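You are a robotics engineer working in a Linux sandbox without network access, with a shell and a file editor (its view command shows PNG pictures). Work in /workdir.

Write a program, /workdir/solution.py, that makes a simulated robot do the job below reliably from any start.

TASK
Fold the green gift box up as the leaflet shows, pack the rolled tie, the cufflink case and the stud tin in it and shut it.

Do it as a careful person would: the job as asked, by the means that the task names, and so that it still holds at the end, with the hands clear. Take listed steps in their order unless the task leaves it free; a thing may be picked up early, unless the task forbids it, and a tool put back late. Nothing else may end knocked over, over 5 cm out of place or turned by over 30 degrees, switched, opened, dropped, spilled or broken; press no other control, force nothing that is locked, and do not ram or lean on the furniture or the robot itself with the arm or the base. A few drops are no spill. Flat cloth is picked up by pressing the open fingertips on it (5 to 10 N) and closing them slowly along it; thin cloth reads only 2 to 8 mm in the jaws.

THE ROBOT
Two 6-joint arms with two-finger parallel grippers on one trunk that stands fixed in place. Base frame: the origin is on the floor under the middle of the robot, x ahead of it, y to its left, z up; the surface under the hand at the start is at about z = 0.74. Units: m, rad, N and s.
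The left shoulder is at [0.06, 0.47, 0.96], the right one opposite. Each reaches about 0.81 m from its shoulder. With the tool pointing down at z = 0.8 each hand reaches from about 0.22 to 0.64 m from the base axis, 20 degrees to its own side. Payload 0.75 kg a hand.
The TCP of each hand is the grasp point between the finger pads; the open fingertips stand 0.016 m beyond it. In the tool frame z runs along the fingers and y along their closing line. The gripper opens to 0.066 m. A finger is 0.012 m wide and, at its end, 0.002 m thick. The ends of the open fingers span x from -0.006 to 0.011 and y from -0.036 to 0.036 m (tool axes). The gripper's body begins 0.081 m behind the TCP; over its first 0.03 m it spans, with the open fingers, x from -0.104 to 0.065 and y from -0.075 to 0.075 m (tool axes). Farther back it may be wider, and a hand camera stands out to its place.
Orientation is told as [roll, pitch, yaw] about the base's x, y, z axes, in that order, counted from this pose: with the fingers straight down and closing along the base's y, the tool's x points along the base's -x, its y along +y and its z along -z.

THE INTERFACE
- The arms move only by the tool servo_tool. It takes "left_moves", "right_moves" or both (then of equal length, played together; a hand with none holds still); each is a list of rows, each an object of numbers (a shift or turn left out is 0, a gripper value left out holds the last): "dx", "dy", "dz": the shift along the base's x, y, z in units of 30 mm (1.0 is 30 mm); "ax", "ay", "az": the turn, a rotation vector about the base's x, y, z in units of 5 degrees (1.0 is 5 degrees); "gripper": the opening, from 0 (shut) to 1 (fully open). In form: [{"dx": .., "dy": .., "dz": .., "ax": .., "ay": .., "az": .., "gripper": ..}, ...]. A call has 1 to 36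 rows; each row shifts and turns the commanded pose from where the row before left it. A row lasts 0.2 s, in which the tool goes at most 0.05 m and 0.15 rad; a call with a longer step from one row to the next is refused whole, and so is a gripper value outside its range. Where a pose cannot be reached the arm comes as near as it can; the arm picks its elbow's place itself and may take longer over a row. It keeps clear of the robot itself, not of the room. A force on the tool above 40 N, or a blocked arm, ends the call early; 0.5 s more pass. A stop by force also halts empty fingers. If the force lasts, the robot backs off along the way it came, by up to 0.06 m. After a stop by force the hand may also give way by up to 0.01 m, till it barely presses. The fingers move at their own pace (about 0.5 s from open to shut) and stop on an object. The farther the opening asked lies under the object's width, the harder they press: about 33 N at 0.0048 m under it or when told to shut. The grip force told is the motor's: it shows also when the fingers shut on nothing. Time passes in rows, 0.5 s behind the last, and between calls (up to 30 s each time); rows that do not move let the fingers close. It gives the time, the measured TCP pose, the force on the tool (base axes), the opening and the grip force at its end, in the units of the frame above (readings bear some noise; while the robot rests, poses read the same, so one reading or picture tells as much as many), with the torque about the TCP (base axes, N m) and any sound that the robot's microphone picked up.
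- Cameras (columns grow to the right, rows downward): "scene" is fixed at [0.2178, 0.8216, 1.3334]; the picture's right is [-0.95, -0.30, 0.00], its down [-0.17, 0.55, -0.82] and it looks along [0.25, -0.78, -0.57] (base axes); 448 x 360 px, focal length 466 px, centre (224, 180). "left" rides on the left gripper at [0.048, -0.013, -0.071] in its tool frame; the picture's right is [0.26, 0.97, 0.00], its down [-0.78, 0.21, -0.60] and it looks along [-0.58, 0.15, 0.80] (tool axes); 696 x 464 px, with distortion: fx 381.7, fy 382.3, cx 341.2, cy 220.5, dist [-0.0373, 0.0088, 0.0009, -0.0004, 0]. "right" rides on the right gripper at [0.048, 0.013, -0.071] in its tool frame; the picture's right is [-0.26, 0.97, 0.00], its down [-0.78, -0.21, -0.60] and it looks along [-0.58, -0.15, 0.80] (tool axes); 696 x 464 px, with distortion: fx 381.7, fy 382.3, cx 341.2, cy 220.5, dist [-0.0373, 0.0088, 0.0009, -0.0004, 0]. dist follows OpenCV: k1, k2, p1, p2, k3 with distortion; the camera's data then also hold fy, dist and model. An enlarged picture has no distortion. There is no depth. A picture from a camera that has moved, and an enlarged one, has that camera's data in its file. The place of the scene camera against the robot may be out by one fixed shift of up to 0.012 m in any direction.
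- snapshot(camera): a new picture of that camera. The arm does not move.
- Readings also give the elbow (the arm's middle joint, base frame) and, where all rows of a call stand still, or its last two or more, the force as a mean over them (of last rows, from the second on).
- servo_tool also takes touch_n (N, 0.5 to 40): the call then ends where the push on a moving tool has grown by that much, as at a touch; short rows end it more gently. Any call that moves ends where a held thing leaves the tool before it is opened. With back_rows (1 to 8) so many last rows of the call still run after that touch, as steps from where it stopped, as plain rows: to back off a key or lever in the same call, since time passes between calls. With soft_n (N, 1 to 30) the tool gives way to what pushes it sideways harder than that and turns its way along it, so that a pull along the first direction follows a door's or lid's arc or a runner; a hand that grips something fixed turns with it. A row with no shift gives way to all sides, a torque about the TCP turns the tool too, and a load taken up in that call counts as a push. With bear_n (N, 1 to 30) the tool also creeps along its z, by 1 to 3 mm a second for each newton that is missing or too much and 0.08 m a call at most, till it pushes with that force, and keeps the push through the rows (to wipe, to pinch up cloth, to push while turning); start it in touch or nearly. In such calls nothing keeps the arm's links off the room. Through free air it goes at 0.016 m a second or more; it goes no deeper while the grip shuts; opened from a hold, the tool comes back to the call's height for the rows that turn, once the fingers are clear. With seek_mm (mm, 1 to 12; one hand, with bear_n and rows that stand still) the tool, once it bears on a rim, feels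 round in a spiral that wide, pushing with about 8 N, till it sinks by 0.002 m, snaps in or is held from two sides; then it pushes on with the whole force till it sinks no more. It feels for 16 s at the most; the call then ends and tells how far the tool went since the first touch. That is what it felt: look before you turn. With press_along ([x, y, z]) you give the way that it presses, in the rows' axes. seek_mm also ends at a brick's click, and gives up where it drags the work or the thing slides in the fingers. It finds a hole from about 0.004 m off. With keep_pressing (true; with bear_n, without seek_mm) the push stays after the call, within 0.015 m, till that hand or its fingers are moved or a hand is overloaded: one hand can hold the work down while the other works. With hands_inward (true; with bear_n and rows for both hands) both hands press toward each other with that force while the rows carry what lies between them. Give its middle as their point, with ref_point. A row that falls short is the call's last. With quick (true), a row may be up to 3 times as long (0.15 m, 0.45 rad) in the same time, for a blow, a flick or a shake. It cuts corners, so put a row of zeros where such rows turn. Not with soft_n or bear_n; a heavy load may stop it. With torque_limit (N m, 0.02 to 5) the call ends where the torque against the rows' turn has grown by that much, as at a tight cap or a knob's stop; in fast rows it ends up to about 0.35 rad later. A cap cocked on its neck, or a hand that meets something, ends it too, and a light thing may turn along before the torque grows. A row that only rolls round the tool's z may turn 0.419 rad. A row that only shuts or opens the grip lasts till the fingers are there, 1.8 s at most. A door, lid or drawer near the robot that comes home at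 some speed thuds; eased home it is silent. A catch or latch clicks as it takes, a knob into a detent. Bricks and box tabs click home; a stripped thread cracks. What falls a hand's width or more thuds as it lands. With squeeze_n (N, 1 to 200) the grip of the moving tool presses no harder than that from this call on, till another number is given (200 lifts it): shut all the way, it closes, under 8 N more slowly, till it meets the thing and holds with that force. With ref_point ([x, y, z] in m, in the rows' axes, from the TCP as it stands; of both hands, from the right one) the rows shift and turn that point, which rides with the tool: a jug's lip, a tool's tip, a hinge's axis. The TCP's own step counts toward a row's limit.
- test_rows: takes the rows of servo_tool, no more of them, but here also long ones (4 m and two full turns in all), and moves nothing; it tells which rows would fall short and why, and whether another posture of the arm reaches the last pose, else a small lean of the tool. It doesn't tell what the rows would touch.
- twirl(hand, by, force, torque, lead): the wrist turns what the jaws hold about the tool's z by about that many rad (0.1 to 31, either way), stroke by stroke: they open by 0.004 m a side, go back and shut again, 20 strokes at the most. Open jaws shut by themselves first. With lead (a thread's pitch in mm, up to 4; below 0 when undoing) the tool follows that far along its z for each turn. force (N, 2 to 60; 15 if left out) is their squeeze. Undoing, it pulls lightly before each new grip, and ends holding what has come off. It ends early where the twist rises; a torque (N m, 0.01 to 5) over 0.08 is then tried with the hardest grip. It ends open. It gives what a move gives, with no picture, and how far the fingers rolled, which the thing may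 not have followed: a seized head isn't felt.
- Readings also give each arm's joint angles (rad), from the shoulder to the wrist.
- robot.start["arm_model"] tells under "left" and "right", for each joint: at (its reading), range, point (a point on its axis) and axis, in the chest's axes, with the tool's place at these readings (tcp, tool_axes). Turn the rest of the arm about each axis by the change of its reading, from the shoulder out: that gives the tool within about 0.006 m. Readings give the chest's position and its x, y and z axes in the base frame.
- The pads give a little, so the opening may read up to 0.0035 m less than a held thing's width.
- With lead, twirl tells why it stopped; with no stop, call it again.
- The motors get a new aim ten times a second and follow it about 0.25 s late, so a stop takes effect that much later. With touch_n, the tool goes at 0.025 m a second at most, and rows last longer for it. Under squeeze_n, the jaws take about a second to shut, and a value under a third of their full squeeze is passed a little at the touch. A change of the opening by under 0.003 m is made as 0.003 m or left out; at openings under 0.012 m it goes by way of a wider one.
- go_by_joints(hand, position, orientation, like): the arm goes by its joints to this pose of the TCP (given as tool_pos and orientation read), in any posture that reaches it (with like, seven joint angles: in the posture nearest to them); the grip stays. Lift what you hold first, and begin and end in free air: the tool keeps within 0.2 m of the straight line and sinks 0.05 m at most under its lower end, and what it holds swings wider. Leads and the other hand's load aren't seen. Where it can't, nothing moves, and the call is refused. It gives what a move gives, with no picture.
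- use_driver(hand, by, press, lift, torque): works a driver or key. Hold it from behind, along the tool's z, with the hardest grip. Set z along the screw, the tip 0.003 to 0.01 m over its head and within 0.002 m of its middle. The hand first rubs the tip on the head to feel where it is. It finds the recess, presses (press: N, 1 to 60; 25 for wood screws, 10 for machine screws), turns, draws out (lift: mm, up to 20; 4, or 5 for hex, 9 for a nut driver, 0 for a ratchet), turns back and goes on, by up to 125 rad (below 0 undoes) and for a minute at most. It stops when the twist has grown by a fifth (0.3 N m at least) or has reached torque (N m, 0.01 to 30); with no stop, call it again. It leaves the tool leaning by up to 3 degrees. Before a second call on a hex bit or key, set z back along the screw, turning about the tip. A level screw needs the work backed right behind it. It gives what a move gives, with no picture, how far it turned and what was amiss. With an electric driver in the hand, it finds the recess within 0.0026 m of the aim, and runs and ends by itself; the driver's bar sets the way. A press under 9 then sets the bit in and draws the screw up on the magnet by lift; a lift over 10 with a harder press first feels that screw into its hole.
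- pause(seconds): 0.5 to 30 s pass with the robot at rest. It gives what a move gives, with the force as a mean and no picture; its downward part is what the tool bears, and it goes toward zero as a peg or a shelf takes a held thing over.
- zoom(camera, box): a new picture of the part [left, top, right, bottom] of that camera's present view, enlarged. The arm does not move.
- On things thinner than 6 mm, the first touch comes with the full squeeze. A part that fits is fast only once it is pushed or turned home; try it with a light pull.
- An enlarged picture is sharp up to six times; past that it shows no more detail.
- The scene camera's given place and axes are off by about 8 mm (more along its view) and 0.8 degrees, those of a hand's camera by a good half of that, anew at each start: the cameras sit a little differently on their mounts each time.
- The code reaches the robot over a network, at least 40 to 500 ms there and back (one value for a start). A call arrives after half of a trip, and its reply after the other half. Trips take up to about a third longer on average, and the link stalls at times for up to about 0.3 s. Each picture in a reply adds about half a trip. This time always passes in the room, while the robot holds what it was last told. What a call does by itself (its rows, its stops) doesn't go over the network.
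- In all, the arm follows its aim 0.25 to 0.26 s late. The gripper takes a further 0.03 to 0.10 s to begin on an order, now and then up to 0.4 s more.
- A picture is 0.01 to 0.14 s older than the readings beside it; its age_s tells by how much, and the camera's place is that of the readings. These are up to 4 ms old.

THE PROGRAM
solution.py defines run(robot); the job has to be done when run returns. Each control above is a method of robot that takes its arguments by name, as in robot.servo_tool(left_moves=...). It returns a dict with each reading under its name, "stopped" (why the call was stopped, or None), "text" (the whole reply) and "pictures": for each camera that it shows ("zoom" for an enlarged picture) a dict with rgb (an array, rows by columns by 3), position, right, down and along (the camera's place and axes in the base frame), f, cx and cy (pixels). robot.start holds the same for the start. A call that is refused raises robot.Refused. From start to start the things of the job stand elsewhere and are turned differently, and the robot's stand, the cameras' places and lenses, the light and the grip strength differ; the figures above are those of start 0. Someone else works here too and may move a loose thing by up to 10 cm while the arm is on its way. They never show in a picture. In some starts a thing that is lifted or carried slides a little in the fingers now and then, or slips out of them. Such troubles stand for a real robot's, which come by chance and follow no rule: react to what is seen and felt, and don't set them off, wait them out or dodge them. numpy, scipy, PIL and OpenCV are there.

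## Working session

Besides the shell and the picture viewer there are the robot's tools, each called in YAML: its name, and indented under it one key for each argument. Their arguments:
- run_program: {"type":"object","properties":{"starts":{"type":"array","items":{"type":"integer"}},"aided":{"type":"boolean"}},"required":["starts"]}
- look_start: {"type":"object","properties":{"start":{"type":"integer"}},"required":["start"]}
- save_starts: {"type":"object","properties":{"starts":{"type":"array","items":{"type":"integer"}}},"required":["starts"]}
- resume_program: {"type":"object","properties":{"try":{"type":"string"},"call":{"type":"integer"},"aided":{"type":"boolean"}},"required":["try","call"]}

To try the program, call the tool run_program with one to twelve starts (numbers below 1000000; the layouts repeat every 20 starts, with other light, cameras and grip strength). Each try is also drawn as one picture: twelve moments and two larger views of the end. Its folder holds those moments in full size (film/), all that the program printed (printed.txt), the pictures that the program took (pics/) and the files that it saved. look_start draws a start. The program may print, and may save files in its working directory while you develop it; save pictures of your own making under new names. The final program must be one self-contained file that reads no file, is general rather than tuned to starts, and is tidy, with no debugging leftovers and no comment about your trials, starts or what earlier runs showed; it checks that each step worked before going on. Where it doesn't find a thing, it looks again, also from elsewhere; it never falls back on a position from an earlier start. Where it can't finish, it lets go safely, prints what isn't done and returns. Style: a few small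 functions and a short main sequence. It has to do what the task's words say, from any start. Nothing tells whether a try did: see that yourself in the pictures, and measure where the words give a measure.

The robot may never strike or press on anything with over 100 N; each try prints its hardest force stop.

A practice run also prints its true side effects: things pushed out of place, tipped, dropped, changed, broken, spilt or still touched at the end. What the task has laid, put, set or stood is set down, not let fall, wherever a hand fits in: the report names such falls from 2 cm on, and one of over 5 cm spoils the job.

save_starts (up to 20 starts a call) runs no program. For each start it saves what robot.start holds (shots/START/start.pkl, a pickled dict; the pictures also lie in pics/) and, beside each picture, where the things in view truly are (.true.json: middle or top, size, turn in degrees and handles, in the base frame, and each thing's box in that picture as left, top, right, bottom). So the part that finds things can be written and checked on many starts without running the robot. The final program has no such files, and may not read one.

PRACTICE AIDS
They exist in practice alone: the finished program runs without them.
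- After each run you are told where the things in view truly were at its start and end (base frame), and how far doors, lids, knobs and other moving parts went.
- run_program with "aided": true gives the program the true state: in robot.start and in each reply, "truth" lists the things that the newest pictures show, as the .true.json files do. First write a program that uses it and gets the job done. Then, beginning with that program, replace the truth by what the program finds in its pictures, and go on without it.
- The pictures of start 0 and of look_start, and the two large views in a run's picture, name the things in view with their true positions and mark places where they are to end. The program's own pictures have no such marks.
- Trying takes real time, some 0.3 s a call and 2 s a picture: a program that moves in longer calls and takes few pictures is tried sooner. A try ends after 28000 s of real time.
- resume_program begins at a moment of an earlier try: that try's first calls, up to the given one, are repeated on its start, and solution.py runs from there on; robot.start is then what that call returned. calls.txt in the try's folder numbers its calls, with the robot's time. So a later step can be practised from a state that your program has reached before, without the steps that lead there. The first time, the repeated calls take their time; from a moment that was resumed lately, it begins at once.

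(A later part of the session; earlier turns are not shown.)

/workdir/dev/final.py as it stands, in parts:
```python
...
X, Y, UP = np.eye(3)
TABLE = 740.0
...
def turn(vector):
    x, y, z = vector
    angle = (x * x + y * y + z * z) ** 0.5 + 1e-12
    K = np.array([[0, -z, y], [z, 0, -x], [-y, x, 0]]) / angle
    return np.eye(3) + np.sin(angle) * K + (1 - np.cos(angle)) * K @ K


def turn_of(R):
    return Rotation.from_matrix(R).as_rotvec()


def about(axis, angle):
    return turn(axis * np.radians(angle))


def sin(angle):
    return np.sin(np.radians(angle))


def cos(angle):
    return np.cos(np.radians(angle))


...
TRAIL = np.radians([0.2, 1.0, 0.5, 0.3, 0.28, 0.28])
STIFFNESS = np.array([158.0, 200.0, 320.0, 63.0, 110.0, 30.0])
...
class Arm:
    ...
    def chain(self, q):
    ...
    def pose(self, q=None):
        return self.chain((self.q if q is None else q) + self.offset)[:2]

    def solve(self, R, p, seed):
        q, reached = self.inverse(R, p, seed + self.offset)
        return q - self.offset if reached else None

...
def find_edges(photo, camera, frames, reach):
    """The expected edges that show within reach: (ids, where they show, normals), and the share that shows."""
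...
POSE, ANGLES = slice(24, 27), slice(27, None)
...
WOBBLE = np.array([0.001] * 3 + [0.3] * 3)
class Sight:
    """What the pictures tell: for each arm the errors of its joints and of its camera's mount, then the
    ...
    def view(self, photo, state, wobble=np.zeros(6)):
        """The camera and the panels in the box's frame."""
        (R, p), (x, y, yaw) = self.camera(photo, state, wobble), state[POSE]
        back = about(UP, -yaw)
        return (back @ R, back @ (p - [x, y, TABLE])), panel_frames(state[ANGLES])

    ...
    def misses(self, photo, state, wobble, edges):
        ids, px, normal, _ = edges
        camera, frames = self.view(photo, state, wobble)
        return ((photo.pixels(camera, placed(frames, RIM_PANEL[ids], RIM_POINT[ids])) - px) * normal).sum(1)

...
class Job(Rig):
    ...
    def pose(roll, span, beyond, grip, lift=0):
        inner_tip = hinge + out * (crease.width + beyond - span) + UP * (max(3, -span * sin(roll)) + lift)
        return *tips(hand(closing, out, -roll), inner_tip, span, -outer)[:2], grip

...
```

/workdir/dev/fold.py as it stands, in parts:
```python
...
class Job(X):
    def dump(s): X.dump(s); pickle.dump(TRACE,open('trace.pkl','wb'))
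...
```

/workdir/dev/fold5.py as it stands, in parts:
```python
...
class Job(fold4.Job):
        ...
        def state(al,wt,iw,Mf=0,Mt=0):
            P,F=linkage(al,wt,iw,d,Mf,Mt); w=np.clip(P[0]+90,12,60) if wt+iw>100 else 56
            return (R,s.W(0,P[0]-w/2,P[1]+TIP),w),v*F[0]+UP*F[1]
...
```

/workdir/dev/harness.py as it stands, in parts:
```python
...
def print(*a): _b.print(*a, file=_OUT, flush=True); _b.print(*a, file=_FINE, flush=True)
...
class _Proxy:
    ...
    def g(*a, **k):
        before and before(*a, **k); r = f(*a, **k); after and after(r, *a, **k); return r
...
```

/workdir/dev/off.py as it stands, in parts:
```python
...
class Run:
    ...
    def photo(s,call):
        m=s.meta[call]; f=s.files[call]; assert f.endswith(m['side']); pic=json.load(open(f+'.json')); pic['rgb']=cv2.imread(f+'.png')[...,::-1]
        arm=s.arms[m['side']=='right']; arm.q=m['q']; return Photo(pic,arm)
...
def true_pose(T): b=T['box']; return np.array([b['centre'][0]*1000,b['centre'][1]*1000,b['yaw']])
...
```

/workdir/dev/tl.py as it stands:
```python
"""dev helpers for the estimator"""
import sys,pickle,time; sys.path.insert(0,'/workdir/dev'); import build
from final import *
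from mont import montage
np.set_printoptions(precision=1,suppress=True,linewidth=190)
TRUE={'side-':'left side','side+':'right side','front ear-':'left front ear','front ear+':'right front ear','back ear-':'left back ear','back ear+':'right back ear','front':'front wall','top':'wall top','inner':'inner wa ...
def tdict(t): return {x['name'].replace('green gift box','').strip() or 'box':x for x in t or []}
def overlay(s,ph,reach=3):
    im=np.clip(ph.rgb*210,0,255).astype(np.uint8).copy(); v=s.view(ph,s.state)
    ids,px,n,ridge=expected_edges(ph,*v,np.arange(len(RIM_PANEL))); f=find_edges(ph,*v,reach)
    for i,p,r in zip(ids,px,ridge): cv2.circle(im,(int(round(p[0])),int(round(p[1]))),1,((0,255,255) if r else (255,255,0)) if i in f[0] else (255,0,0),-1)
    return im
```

View /workdir/runs/069_start12/film.png

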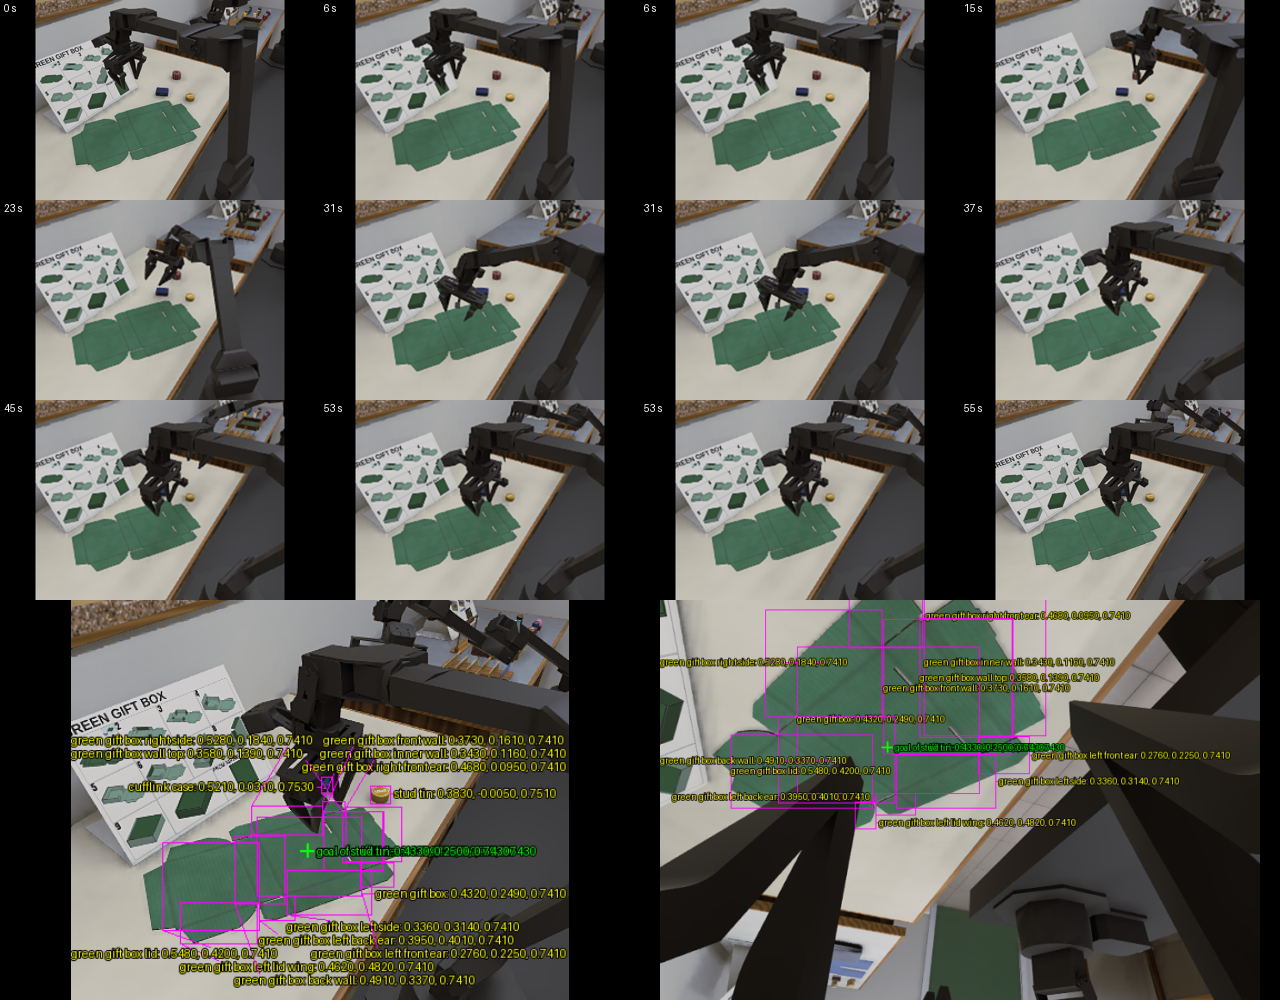

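```bash
cd /workdir/dev && cat > t7.py <<'E'
from off import *
from scipy.optimize import least_squares
# per-photo camera poses in the box frame -> /tmp/pnp_NAME.pkl
for name in sys.argv[1:]:
    r=Run(name); out=[]; box=Sight(r.arms); box.state=r.meta[sorted(r.meta)[-1]]['state'].copy(); box.state[ANGLES]=0
    for c in sorted(r.meta):
        p=r.photo(c); w=np.zeros(6)
        for reach in (30,20,12,6,3,2):
            e=find_edges(p,*box.view(p,box.state,w),reach)
            if len(e[0])<20: break
            f=least_squares(lambda w:np.r_[box.misses(p,box.state,w,e),w/WOBBLE/100],w,loss='cauchy',f_scale=max(.4,reach/5),x_scale=WOBBLE); w=f.x
        else:
            cam=box.view(p,box.state,w)[0]; rms=np.std(box.misses(p,box.state,w,e))
            if e[3]>.7: out.append(dict(call=c,side=p.arm.side,q=p.q,given=p.given,cam=cam,J=f.jac.T@f.jac,share=e[3],rms=rms,n=len(e[0])))
            print(c,p.arm.side[0],'n',len(e[0]),'share %.2f rms %.2f'%(e[3],rms),np.degrees(w[:3]),w[3:],'q',np.degrees(p.q).round())
    pickle.dump(out,open(f'/tmp/pnp_{name}.pkl','wb'))
E
(OMP_NUM_THREADS=1 python3 t7.py 069_start3 > /tmp/a.txt 2>&1 &  OMP_NUM_THREADS=1 python3 t7.py 069_start6 > /tmp/b.txt 2>&1; wait); cat /tmp/a.txt | sed 's/  */ /g' | cut -c1-140; wc -l /tmp/b.txt
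```

```text
3 l n 146 share 0.93 rms 0.24 [ 0.7 0. -0.3] [0.3 5.4 0.8] q [ 8. -18. 121. 18. 87. -11.]
5 l n 121 share 0.92 rms 0.32 [-0.1 0.1 0. ] [-0.3 -1.1 0.2] q [44. 9. 91. 4. 92. 87.]
8 l n 96 share 0.81 rms 0.51 [0.6 0.9 0.2] [-4.9 1.9 1.5] q [ 48. 41. 60. -20. 125. -77.]
10 l n 111 share 0.82 rms 0.27 [-0.1 0. 0. ] [-0.2 -0.3 -0.2] q [ 31. 8. 88. -9. 94. -113.]
12 l n 143 share 0.86 rms 0.33 [ 0.1 -0.1 -0.1] [ 0.3 0.5 -0.2] q [ 20. 8. 107. 3. 81. -78.]
14 l n 155 share 0.92 rms 0.24 [-0.3 0.2 0.1] [-2. -2.3 -0.4] q [ 46. 6. 88. -8. 108. -13.]
17 r n 227 share 0.86 rms 0.28 [ 0.1 -0.2 0.4] [-2.5 -1.1 1.8] q [ 37. -2. 113. 52. 65. -15.]
19 r n 133 share 0.92 rms 0.23 [-0.4 -0.1 -0. ] [ 2.6 -1.2 -3.1] q [54. 31. 69. 40. 59. 72.]
21 r n 170 share 0.88 rms 0.34 [1. 1.3 1.2] [-7.2 1.5 -0.5] q [ 51. 55. 18. 19. 116. -59.]
23 r n 185 share 0.88 rms 0.32 [-0.4 0.7 0.3] [-8.4 1. -0.8] q [ 44. 24. 61. 18. 81. -92.]
25 r n 219 share 0.89 rms 0.33 [0. 0.2 0.4] [-2.3 1.1 1.6] q [ 35. 15. 95. 38. 65. -77.]
27 r n 188 share 0.92 rms 0.30 [ 0.3 0.5 -0. ] [-4. 5.2 -0.4] q [57. 27. 52. 16. 92. -9.]
30 l n 94 share 0.85 rms 0.73 [-0.7 0.4 0.1] [-0.8 -6.3 -1.8] q [ 21. -16. 143. -17. 45. -116.]
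32 l n 101 share 0.83 rms 0.42 [-0.6 0.6 0.2] [-2.5 -5.3 -0.4] q [ 44. -13. 133. -27. 65. -84.]
34 l n 75 share 0.78 rms 0.20 [-0.6 0.3 0.1] [-3.5 -2.5 -0.4] q [ 43. 2. 117. -18. 63. -80.]
36 l n 81 share 0.87 rms 0.34 [ 0.2 0.4 -0. ] [-9.2 2.5 0.9] q [ 59. 26. 81. -13. 88. -65.]
38 l n 117 share 0.91 rms 0.21 [-1.1 -0.3 -0.4] [-1.3 -4.8 -1.6] q [ 45. -16. 126. -10. 58. -59.]
40 l n 113 share 0.85 rms 0.28 [ 0.1 -0. -0.2] [-0.7 1.3 0.5] q [ 26. 17. 97. -1. 82. -87.]
42 l n 104 share 0.89 rms 0.36 [-0.8 -0.6 -0.3] [-1.9 -4.9 -2.1] q [ 55. 3. 102. -9. 78. -39.]
44 l n 79 share 0.87 rms 0.29 [-0.3 0.3 0.1] [-9.8 -1.4 -1. ] q [ 56. 41. 51. -11. 107. -35.]
46 l n 169 share 0.88 rms 0.21 [ 0.2 -0.1 -0.2] [ 3.6 3.6 -0.8] q [ 1. 1. 104. 1. 89. -86.]
48 l n 156 share 0.88 rms 0.25 [ 0.3 0. -0.2] [-0.8 2.7 -0.7] q [ 18. 4. 98. 4. 95. -62.]
50 l n 125 share 0.92 rms 0.55 [-0. -0.5 -0.3] [2.6 1.4 0.1] q [ 31. 6. 117. -11. 72. -29.]
52 l n 183 share 0.92 rms 0.28 [-0.1 0. -0. ] [3.2 0.6 0.3] q [ 26. -14. 115. -6. 96. -30.]
54 l n 119 share 0.86 rms 0.35 [ 0.5 -0.5 -0.1] [ 1.2 -3.1 -3.3] q [55. 14. 89. 6. 87. 4.]
56 l n 110 share 0.86 rms 0.32 [ 0.1 0. -0.1] [-2. -3.6 -2. ] q [51. 10. 95. 5. 88. 10.]
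58 l n 167 share 0.91 rms 0.30 [ 0.2 0.1 -0. ] [ 0.8 0.6 -0.7] q [ 30. -8. 108. 10. 95. -5.]
60 l n 156 share 0.92 rms 0.28 [0.3 0.2 0. ] [0.5 2.9 0.6] q [ 37. -1. 103. 4. 102. 17.]
62 l n 107 share 0.88 rms 0.29 [ 0.8 0. -0.3] [-0.1 2. -1. ] q [ 33. -9. 113. 17. 78. 8.]
64 l n 115 share 0.91 rms 0.34 [ 0.3 0.2 -0.1] [-0.1 5.2 0.4] q [ 16. -2. 130. 9. 71. 3.]
66 l n 96 share 0.91 rms 0.30 [ 0.7 0.5 -0.1] [-2.1 -1. -0.3] q [39. 16. 98. 17. 75. 33.]
68 l n 142 share 0.90 rms 0.43 [ 0.4 0.2 -0.1] [ 1.5 -2.2 -1.8] q [51. 8. 98. 13. 76. 56.]
70 l n 144 share 0.93 rms 0.34 [ 0.2 -0.1 -0.1] [ 1.4 -1.5 -0.8] q [52. 3. 93. 2. 88. 72.]
72 l n 116 share 0.91 rms 0.58 [0.1 0.1 0. ] [ 0.2 0.5 -1.2] q [ 33. 5. 119. 14. 67. 55.]
74 l n 135 share 0.91 rms 0.25 [ 0.1 0.2 -0.1] [ 3.8 -2.4 -0.3] q [62. 23. 87. 3. 75. 99.]
76 l n 134 share 0.91 rms 0.40 [0.1 0.4 0. ] [1.2 0.8 0.5] q [ 49. 1. 112. 11. 68. 91.]
78 l n 107 share 0.91 rms 0.26 [ 0.6 0.5 -0. ] [-6.3 4.3 1.7] q [ 21. -24. 127. 10. 73. 68.]
80 l n 86 share 0.82 rms 0.49 [0.4 0.7 0.1] [ 2. 2.4 -0.2] q [ 55. 8. 115. 10. 46. 107.]
85 r n 171 share 0.90 rms 0.35 [ 0. 0.9 -0.4] [-12.1 2.6 -6.4] q [ 71. 47. 31. -10. 115. -59.]
87 r n 192 share 0.95 rms 0.37 [ 0.2 0.8 -0.1] [-9.8 4.9 -2.4] q [ 66. 44. 44. -3. 87. -40.]
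89 r n 193 share 0.91 rms 0.32 [ 0.3 0.8 -0.2] [-9.6 5.8 -0.9] q [ 71. 38. 34. 2. 102. -21.]
91 r n 207 share 0.91 rms 0.35 [ 0.4 0.6 -0.2] [-8.2 7.9 -4.2] q [ 68. 42. 39. 2. 107. -16.]
93 r n 118 share 0.88 rms 0.33 [ 0.3 0.5 -0.2] [-5.1 8.3 -5.2] q [ 61. 46. 40. 9. 110. -14.]
95 r n 164 share 0.86 rms 0.39 [ 0.4 0.3 -0.3] [-1.7 10. -3.7] q [ 69. 49. 35. 10. 107. 30.]
97 r n 172 share 0.85 rms 0.34 [ 0.4 0.2 -0.3] [ 0.1 8.3 -1.7] q [66. 43. 35. 15. 97. 31.]
99 r n 132 share 0.86 rms 0.34 [ 0.3 0.1 -0.2] [ 1.7 9.2 -4.3] q [64. 48. 42. 18. 93. 39.]
101 r n 85 share 0.82 rms 0.33 [ 0.2 0.1 -0.3] [ 3.6 6.8 -3.3] q [64. 49. 43. 11. 81. 52.]
103 r n 78 share 0.80 rms 0.20 [ 0.2 0.1 -0.3] [ 5. 5.6 -6. ] q [61. 51. 42. 19. 88. 71.]
105 r n 107 share 0.84 rms 0.30 [ 0. -0.3 -0.2] [ 7.1 3.9 -4. ] q [66. 52. 35. 26. 76. 76.]
107 r n 77 share 0.79 rms 0.34 [ 0.1 -0.3 -0.3] [ 8.6 3. -7.1] q [ 69. 54. 39. 16. 77. 101.]
109 r n 71 share 0.77 rms 0.30 [-0.1 -0.3 -0.5] [ 8. 1.6 -6. ] q [ 70. 52. 41. 10. 75. 110.]
111 r n 105 share 0.91 rms 0.39 [-0.2 0.1 -0.4] [ 4.7 -1.5 -6.4] q [ 62. 47. 42. 15. 76. 112.]
113 r n 85 share 0.89 rms 0.55 [-0.3 0.1 -0.4] [ 4.9 -1.3 -7.6] q [ 65. 50. 41. 10. 78. 125.]
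116 l n 151 share 0.89 rms 0.26 [-0.6 -0.8 -0.4] [ 6.5 -4.3 0.3] q [ 31. -24. 113. -2. 91. -37.]
117 r n 211 share 0.91 rms 0.27 [ 0.4 0.6 -0.2] [-6.2 3.3 -0.4] q [63. 19. 64. 2. 98. -7.]
60 /tmp/b.txt
```

```bash
cd /workdir/dev && cat > t8.py <<'E'
from off import *
from scipy.optimize import least_squares
def torques(arm,q):
    R,p,pts,ax=arm.chain(q); out=np.zeros(6)
    for first,m,c in ((1,.8,(pts[1]+2*pts[2])/3),(2,.32,(2*pts[2]+pts[4])/3),(3,.41,(pts[2]+3*pts[4])/4),(4,.12,pts[4]),(5,.72,p+R@[-8,0,-95])):
        for j in range(first+1): out[j]+=ax[j]@np.cross(c-pts[j],[0,0,-9.81*m])/1000
    return out
def load(name):
    r=Run(name); D=pickle.load(open(f'/tmp/pnp_{name}.pkl','rb')); last={}
    for d in D:
        arm=d['arm']=r.arms[d['side']=='right']; d['tau']=torques(arm,d['q'])
        prev=[m['q'] for c,m in sorted(r.meta.items()) if c<d['call'] and m['side']==d['side']]
        d['dir']=np.sign(d['q']-prev[-1]) if prev else np.zeros(6)
        d['L']=np.linalg.cholesky(np.linalg.inv(np.linalg.inv(d['J']/1.0**2)+np.diag([.0003]*3+[.15]*3)**2)).T
    return r,D,true_pose(r.meta[D[0]['call']]['T'])
TERMS=dict(off=(6,.03),rot=(3,.007),eye=(3,5),tilt=(2,.01),xyz=(3,5),sag=(6,np.array([0,.003,.003,.01,.01,.01])),play=(6,np.array([0,0,0,.01,.01,.01])),dir=(6,.005),gain=(6,.02),ecc=(12,.01))
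def model(d,e):
    arm,q=d['arm'],d['q']; g=lambda k:e.get(k,np.zeros(TERMS[k][0]))
    dq=g('off')+g('sag')*d['tau']+g('play')*np.tanh(d['tau']/.03)+g('dir')*d['dir']+g('gain')*(q-arm.home)+g('ecc')[:6]*np.sin(q)+g('ecc')[6:]*np.cos(q)
    (R0,p0),(R1,p1)=arm.chain(q)[:2],arm.chain(q+dq)[:2]; R,p=R1@R0.T@d['given'][0],p1+R1@R0.T@(d['given'][1]-p0)
    R,p=R@turn(g('rot')),p+R@g('eye'); Q=turn([*g('tilt'),0]); return Q@R,arm.points[1]+Q@(p-arm.points[1])+g('xyz')
def fit(D,tp,terms):
    terms=['off','rot','eye']+terms; n=sum(TERMS[t][0] for t in terms)
    def split(x):
        e,i={},0
        for t in terms: e[t]=x[i:i+TERMS[t][0]]*TERMS[t][1]; i+=TERMS[t][0]
        return e
    def errs(x,D):
        E=dict(left=split(x[:n]),right=split(x[n:2*n])); pose=tp+x[-3:]*[100,100,30]; back=about(UP,-pose[2]); out=[]
        for d in D:
            R,p=model(d,E[d['side']]); R,p=back@R,back@(p-[pose[0],pose[1],TABLE]); out.append(d['L']@np.r_[turn_of(R.T@d['cam'][0]),R.T@(d['cam'][1]-p)])
        return np.array(out)
    f=least_squares(lambda x:np.r_[errs(x,D).ravel(),x],np.zeros(2*n+3),max_nfev=8)
    return f.x,split(f.x[:n]),split(f.x[n:2*n]),errs
if __name__=='__main__':
    r,D,tp=load(sys.argv[1]); print(sys.argv[1],len(D))
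    for terms in [t.split('+') if t else [] for t in sys.argv[2].split(',')]:
        x,L,R,errs=fit(D,tp,terms); e=errs(x,D); s=lambda E:' '.join(f"{t}{np.round(E[t]*(1 if t in('xyz','eye') else 100 if t=='gain' else 57.3),2).tolist()}" for t in terms)
        print('%-14s chi L %.2f R %.2f'%('+'.join(terms),*[np.sqrt(np.mean(e[[d['side']==k for d in D]]**2)) for k in('left','right')]),'pose',x[-3:]*[100,100,30],'L',s(L),'R',s(R),flush=True)
E
T=",tilt,tilt+xyz,sag,play,dir,gain,ecc,sag+play+dir"; (OMP_NUM_THREADS=1 python3 t8.py 069_start3 $T > /tmp/a.txt 2>&1 &  OMP_NUM_THREADS=1 python3 t8.py 069_start6 $T > /tmp/b.txt 2>&1; wait); cat /tmp/a.txt /tmp/b.txt| sed 's/  */ /g; s/, / /g' | cut -c1-330
```

```text
069_start3 55
 chi L 1.21 R 6.49 pose [-0.3 0. -0.5] L R 
tilt chi L 1.20 R 6.45 pose [-1.2 -0. -0.6] L tilt[0.13 0.19] R tilt[-0.54 0.13]
tilt+xyz chi L 0.88 R 6.18 pose [-2.7 1. -0.8] L tilt[-0.12 0.09] xyz[0.35 4.13 0.26] R tilt[0.24 -0.09] xyz[-0.34 -4.13 3.78]
sag chi L 1.14 R 5.61 pose [-1.5 -0.3 -0.6] L sag[0.0 0.04 -0.01 0.26 0.18 0.06] R sag[-0.0 0.03 -1.85 -0.38 0.65 2.14]
play chi L 1.09 R 6.03 pose [-0.9 -0.4 -0.5] L play[-0.0 -0.0 -0.0 0.01 -0.01 -0.04] R play[-0.0 0.0 0.0 -0.05 -0.23 0.46]
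dir chi L 1.12 R 6.03 pose [-0.8 -0.3 -0.6] L dir[-0.0 0.01 -0.02 -0.01 -0.02 0.0] R dir[-0.03 0.05 -0.07 -0.03 0.11 -0.04]
gain chi L 1.12 R 5.37 pose [-2.5 -0.1 -0.7] L gain[0.4 0.36 -0.07 -0.34 -0.24 0.07] R gain[-0.43 0.96 0.54 0.35 2.41 -0.24]
ecc chi L 0.98 R 4.39 pose [-1.5 -0.3 -0.5] L ecc[0.08 0.17 0.18 -0.14 -0.21 0.02 -0.1 -0.11 -0.04 0.27 0.06 0.04] R ecc[0.48 -2.64 -0.89 0.1 -3.17 -0.2 0.78 -3.22 0.24 -1.7 -0.84 -0.06]
sag+play+dir chi L 1.06 R 5.34 pose [-1.3 -0.3 -0.6] L sag[0.0 0.03 -0.01 0.13 0.11 -0.01] play[-0.0 0.0 0.0 0.01 0.01 0.01] dir[0.0 -0.0 -0.02 -0.01 -0.02 -0.0] R sag[0.0 0.03 -1.62 -0.2 2.16 0.43] play[0.0 0.0 0.0 -0.05 -0.2 0.39] dir[-0.01 0.02 -0.03 -0.01 0.07 -0.0]
069_start6 60
 chi L 2.59 R 2.27 pose [1.7 3.5 0.6] L R 
tilt chi L 0.97 R 1.76 pose [1.3 4.3 0.7] L tilt[-0.09 1.02] R tilt[0.08 0.52]
tilt+xyz chi L 0.77 R 1.56 pose [0.4 4.2 0.6] L tilt[-0.21 0.86] xyz[0.08 1.9 -1.12] R tilt[0.12 0.42] xyz[-0.08 -1.91 -2.1]
sag chi L 2.26 R 2.17 pose [1.6 2.5 0.5] L sag[0.0 -0.02 -0.09 0.57 0.33 -1.29] R sag[-0.0 0.05 0.15 0.81 0.14 -0.29]
play chi L 2.39 R 2.18 pose [1.4 3.7 0.6] L play[-0.0 -0.0 0.0 0.09 0.01 -0.22] R play[-0.0 -0.0 0.0 0.05 0.01 -0.08]
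dir chi L 2.45 R 2.19 pose [1.6 3.7 0.7] L dir[0.02 0.01 0.03 -0.04 0.02 0.04] R dir[0.0 -0.01 0.0 -0.03 -0.04 -0.05]
gain chi L 2.20 R 2.05 pose [1.3 3.2 0.7] L gain[0.23 0.3 0.46 -0.56 0.23 0.03] R gain[0.46 0.7 0.52 -0.44 -0.13 0.05]
ecc chi L 2.15 R 1.97 pose [1.3 3.4 0.7] L ecc[0.45 0.16 0.08 -0.41 -0.18 0.01 0.36 -0.09 -0.24 0.14 -0.11 0.13] R ecc[-0.54 0.7 0.26 -0.17 0.4 0.07 -0.85 0.12 -0.45 1.44 0.07 0.07]
sag+play+dir chi L 2.18 R 2.09 pose [1.6 2.6 0.6] L sag[-0.0 -0.02 -0.06 0.27 0.5 -0.02] play[0.0 -0.0 -0.0 0.03 -0.03 -0.24] dir[0.0 0.01 0.02 -0.02 0.02 0.01] R sag[-0.0 0.04 0.04 0.75 0.21 -0.03] play[0.0 0.0 0.0 0.02 -0.02 0.0] dir[-0.01 -0.01 -0.0 -0.01 -0.05 -0.04]
```

```bash
cd /workdir/dev && cat > t9.py <<'E'
from t8 import *
r,D,tp=load(sys.argv[1]); keep=D
for it in range(3):
    x,L,R,errs=fit(keep,tp,['tilt','xyz']); e=np.sqrt((errs(x,D)**2).mean(1)); keep=[d for d,k in zip(D,e) if k<max(2.2,e.max()/2 if it==0 else 0)]
print(sys.argv[1],'pose',x[-3:]*[100,100,30],[(np.degrees(E['off']),np.degrees(E['tilt']).round(2).tolist(),E['xyz'],E['eye']) for E in (L,R)])
for d,k in zip(D,e):
    arm=d['arm']; Rq,t=arm.chain(d['q'])[:2]
    if k>1.3: print(d['call'],d['side'],'%.1f'%k,np.degrees(d['q']).round(),Rq.T@(d['given'][1]-t),json.load(open(r.files[d['call']]+'.json'))['age_s'])
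print(np.median(e))
E
(OMP_NUM_THREADS=1 python3 t9.py 069_start3 > /tmp/a.txt 2>&1 &  OMP_NUM_THREADS=1 python3 t9.py 069_start6 > /tmp/b.txt 2>&1; wait); cat /tmp/a.txt /tmp/b.txt| sed 's/  */ /g; s/, / /g; s/array//g' | cut -c1-330; grep '^   \(18\|20\|22\) ' ../runs/069_start3/fine.txt ../runs/068_start3/fine.txt| cut -c1-170; sed -n 18,23p ../runs/069_start3/calls.txt
```

```text
069_start3 pose [-3.5 -2.9 -0.9] [(([-0.2 -0.2 0.1 2.4 -0.3 -2.6]) [-0.09 0.13] ([-0.  0.6 0.4]) ([-4.6 5.7 1.3])) (([-0.2 -0.3 0.3 -1.1 2.6 0. ]) [-0.28 -0.15] ([ 0.  -0.6 -2.3]) ([ 2.  -2.6 -0.6]))]
21 right 36.1 [ 51. 55. 18. 19. 116. -59.] [ 48.1 12.1 -70.3] 0.032
50 left 1.3 [ 31. 6. 117. -11. 72. -29.] [ 48.9 -13.4 -70.6] 0.047
54 left 2.5 [55. 14. 89. 6. 87. 4.] [ 48.8 -13.7 -70.8] 0.053
72 left 1.8 [ 33. 5. 119. 14. 67. 55.] [ 48.5 -12.1 -70.7] 0.056
99 right 1.7 [64. 48. 42. 18. 93. 39.] [ 48.1 13. -70.8] 0.045
105 right 1.4 [66. 52. 35. 26. 76. 76.] [ 48.5 13.9 -72. ] 0.032
0.6738880712793259
069_start6 pose [0.5 4.5 0.6] [(([-0.7 -0.7 -0.5 1.  1.5 4.5]) [-0.21 0.86] ([ 0.1 2.1 -1.1]) ([-1.4 -3.  0.3])) (([-0.5 -0.1 -0.7 3.  -0.5 -2.2]) [0.18 0.4] ([-0.1 -2.1 -2.1]) ([-0.8 2.  -0.2]))]
21 right 7.6 [ 55. 56. 18. -8. 104. -53.] [ 48.4 12.3 -72.8] 0.047
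85 right 1.3 [ 66. 55. 33. -15. 93. -64.] [ 48.3 12.7 -71.4] 0.04
105 right 1.7 [56. 50. 38. 10. 98. 33.] [ 48.1 12.7 -70.8] 0.031
0.7330450354307303
../runs/069_start3/fine.txt:   18 r [ -18.  -141.7  225.5] [ 22.1 -97.7 253.9] w 65.9 F [ -9.  -11.   -1.2] | [305. 193.   1.] 
../runs/069_start3/fine.txt:   20 r [  61.5 -195.1  217.2] [   5.5 -224.8  235.3] w 65.9 F [-8.7 -8.  -3.3] | [305. 193.   1.] 
../runs/069_start3/fine.txt:   22 r [ 107.3 -228.3  301.6] [  60.3 -271.5  285.4] w 65.9 F [12.3 12.5  4.9] | [305. 193.   1.] 
../runs/068_start3/fine.txt:   18 r [ -17.6 -141.5  225.3] [ 22.6 -97.6 253.6] w 65.9 F [ -8.5 -11.7  -2.1] | [305. 193.   1.] 
../runs/068_start3/fine.txt:   20 r [  60.6 -196.   210.2] [   4.8 -225.5  228.9] w 65.9 F [-7.9 -9.1 -3.6] | [305. 193.   1.] 
../runs/068_start3/fine.txt:   22 r [ 107.7 -227.9  309.1] [  61.  -271.2  292.4] w 65.9 F [13.3 12.6  5.4] | [305. 193.   1.] 
18 44.3 s servo_tool
19 44.4 s snapshot
20 52.1 s servo_tool
21 52.2 s snapshot
22 55.2 s servo_tool
23 55.3 s snapshot
```

```bash
cd /workdir/dev && python3 - <<'E'
from off import *
import itertools
r=Run('069_start3'); arm=r.arms[1]; print(np.degrees(arm.range).round(),arm.points)
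for el in (5,10,15,18,22,26,30,35,40,50,70,90):
    q=np.radians([50,55-el*.45,el,10,110-el*.3,-59]); R,p,pts,ax=arm.chain(q); J=np.c_[np.cross(ax,p-pts)/1000,ax]
    F=max(np.linalg.norm(np.linalg.solve(J,TRAIL*STIFFNESS*s)[:3]) for s in itertools.product((-1,1),repeat=6))
    print(el,round(np.linalg.norm(pts[4]-pts[1]),1),round(F))
E
cat fake.py | head -80
```

```text
[[-175.  175.]
 [-104.   70.]
 [   2.  178.]
 [-175.  175.]
 [-105.  126.]
 [-175.  175.]] [[  59.9 -470.1  911.9]
 [  59.9 -470.1  960. ]
 [ 126.3 -354.  1235. ]
 [ 224.8 -181.8 1260.8]
 [ 274.   -95.7 1273.7]
 [ 273.4  -96.8 1169. ]]
5 605.0 292
10 605.8 1475
15 605.5 483
18 604.8 269
22 603.2 169
26 600.8 124
30 597.8 97
35 592.9 77
40 586.9 64
50 571.5 48
70 527.9 33
90 468.3 26
"""dry run of solution.py's motions without physics: ideal arms, the estimator is told that all went as expected"""
import sys,os,pickle,json; sys.path.insert(0,'/workdir/dev'); import build, final, clear
from final import *
np.set_printoptions(precision=1,suppress=True,linewidth=190)
from lay import things
os.chdir('/workdir')
class Fake:
    class Refused(Exception): pass
    def __init__(s,n): s.start=pickle.load(open(f'shots/{n}/start.pkl','rb'))
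NEAR={}; COUNT=[0,0]
def play(job,arm,joints,grips,loads=None,**k):
    other=job.other(arm); COUNT[0]+=(len(joints)-1)//36+1; COUNT[1]+=len(joints)
    if np.abs(np.diff(np.vstack([arm.goal,joints]),axis=0)).max()>0.3: print('   JUMP',arm.side,np.abs(np.diff(np.vstack([arm.goal,joints]),axis=0)).max(0))
    for q,g in list(zip(joints,grips))[::-2]:
        A={n.replace('front ear','fear').replace('back ear','bear'):job.box[n] for n in NAMES}
        for key,(d,what) in clear.report({arm.side:(*arm.pose(q),g),other.side:(*other.pose(),other.width)},job.box.at(0,0,0),job.box.axes,A).items():
            if 'card' not in key and d<NEAR.get(key,(25,))[0]: NEAR[key]=(round(d),what)
    arm.q=arm.goal=arm.aim=np.array(joints[-1]); arm.grip=grips[-1]; arm.load=np.zeros(6) if loads is None else loads[-1]; arm.width=max(arm.grip,getattr(job,'holding',0) if arm.grip==0 else 0)
    job.clicks+=1
Job.play=play
def look(job,expected={}):
    job.watch()
    for n,a in expected.items(): job.box[n]=a
    if getattr(job,'going',None): job.box.state[POSE]=job.going; job.going=None
Job.look=look; Job.photo=lambda job,arm:None
def wrap(name):
    f=getattr(final,name)
    def g(job,*a):
        if name=='slide': job.going=a[0]
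        if name=='drag':
            arm,(p0,p1),way=next(drags(job,a[0])); sp=p0[1]+p0[0][:,2]*TIP; sh=(p1[1]+p1[0][:,2]*TIP-sp)*.93; v=sp[1]
            yaw=job.box.state[POSE][2]+np.degrees(-0.7*sh[0]*(v-65)/((v-65)**2+167**2)); job.going=(*(job.box.at(*sp+sh)-about(UP,yaw)@sp)[:2],yaw); job.nd=getattr(job,'nd','')+f' {arm.side[0]}{v:.0f}'; job.nd+='(%d)'%min((np.array([*job.going[:2],0])+about(UP,yaw)@[0,v,0])[0] for v in (-130,230))
        job.holding=a[0].width if name in('park','put_in') else 56 if name=='nick' else 0
        f(job,*a)
        if NEAR or V: print(' ',name,*[getattr(x,'name',x) for x in a],dict(NEAR))
        NEAR.clear()
    setattr(final,name,g)
for n in 'park drag slide nick sweep turn_ear lift_front break_top lock_front press_ear hoist stand_back_wall put_in close_lid'.split(): wrap(n)
def spot(job,t): job.stand_aside(job.left); peer(job,*job.places[t.name][0][:2]); return job.places[t.name]
final.spot=spot
V='-v' in sys.argv; P=np.load('dev/true_poses.npy')
for n in map(int,[a for a in sys.argv[1:] if a[0]!='-']):
    job=Job(Fake(n)); T={**things(n+20),**things(n)}; job.box.state[POSE]=P[n]*[1000,1000,180/np.pi]; print('start',n)
    for t in THINGS: job.places[t.name]=np.r_[1000*np.array(T.get(t.name,{'centre':[.55,-.2]})['centre'][:2]),TABLE],T.get(t.name,{'yaw':0})['yaw']
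    job.box.locate=lambda *a:0; job.box.fit=lambda *a,**k:[1]; final.Photo=lambda *a:None
    here=job.box.state[POSE].copy(); job.box.locate=lambda *a:job.box.state.__setitem__(POSE,here)
    try:
        job.calibrate(); print('  cal',dict(NEAR)); NEAR.clear(); clear_the_table(job); print('  parked',[p[0][:2] for p in job.places.values()])
        if '-p' in sys.argv: bring(job,SIDES[0].place); bring(job,SIDES[1].place); print('  drags',job.nd); continue
        for c in SIDES: bend(job,c)
        fold_ears(job); fold_front(job)
        for c in LID_PARTS: bend(job,c)
        raise_back_wall(job); pack(job); shut(job)
    except Trouble as e: print('TROUBLE',e)
    print(COUNT)
```

```bash
cd /workdir/dev && cat ed.py && grep -n "offset" src/*.py harness.py fake.py | cut -c1-170
```

```text
def sub(f,*pairs):
    f='/workdir/dev/src/'+[x for x in __import__('os').listdir('/workdir/dev/src') if x.startswith(f)][0] if len(f)==1 else f
    s=open(f).read()
    for a,b in zip(pairs[::2],pairs[1::2]):
        assert a in s,(f,a); s=s.replace(a,b)
    open(f,'w').write(s)
src/b_arms.py:27:        self.offset = np.zeros(6)
src/b_arms.py:61:        return self.chain((self.q if q is None else q) + self.offset)[:2]
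src/b_arms.py:64:        q, reached = self.inverse(R, p, seed + self.offset)
src/b_arms.py:65:        return q - self.offset if reached else None
src/b_arms.py:133:            _, _, points, axes = arm.chain(end + arm.offset)
src/b_arms.py:138:                joints.append(arm.inverse(turn(spin * k) @ R0, p0 + (p - p0) * k, joints[-1] + arm.offset)[0] - arm.offset)
src/c_card.py:75:    panel, spot = np.nonzero([(grid @ normals.T < offsets).all(1) for normals, offsets, _ in SLABS])
src/c_card.py:87:    for R, t, (normals, offsets, printed) in zip(*frames, SLABS):
src/c_card.py:89:        at = (offsets + 0.1 - normals @ R.T @ (origin - t))[:, None] / rate
src/d_sight.py:184:                arm.offset = self.state[12 * i:][:6]
src/h_creases.py:11:def offset(job, place, u, v):
src/h_creases.py:19:    across, along, _ = np.array([offset(job, place, 0, v) for v in ends]).T
src/h_creases.py:58:        u, v, _ = offset(job, place, 0, 0)
harness.py:58:    _report('calibrated', job); print('    offsets', *[np.degrees(a.offset) for a in job.arms], 'eye', job.box.state[9:12], job.box.state[21:24], 'sd', np.d
```

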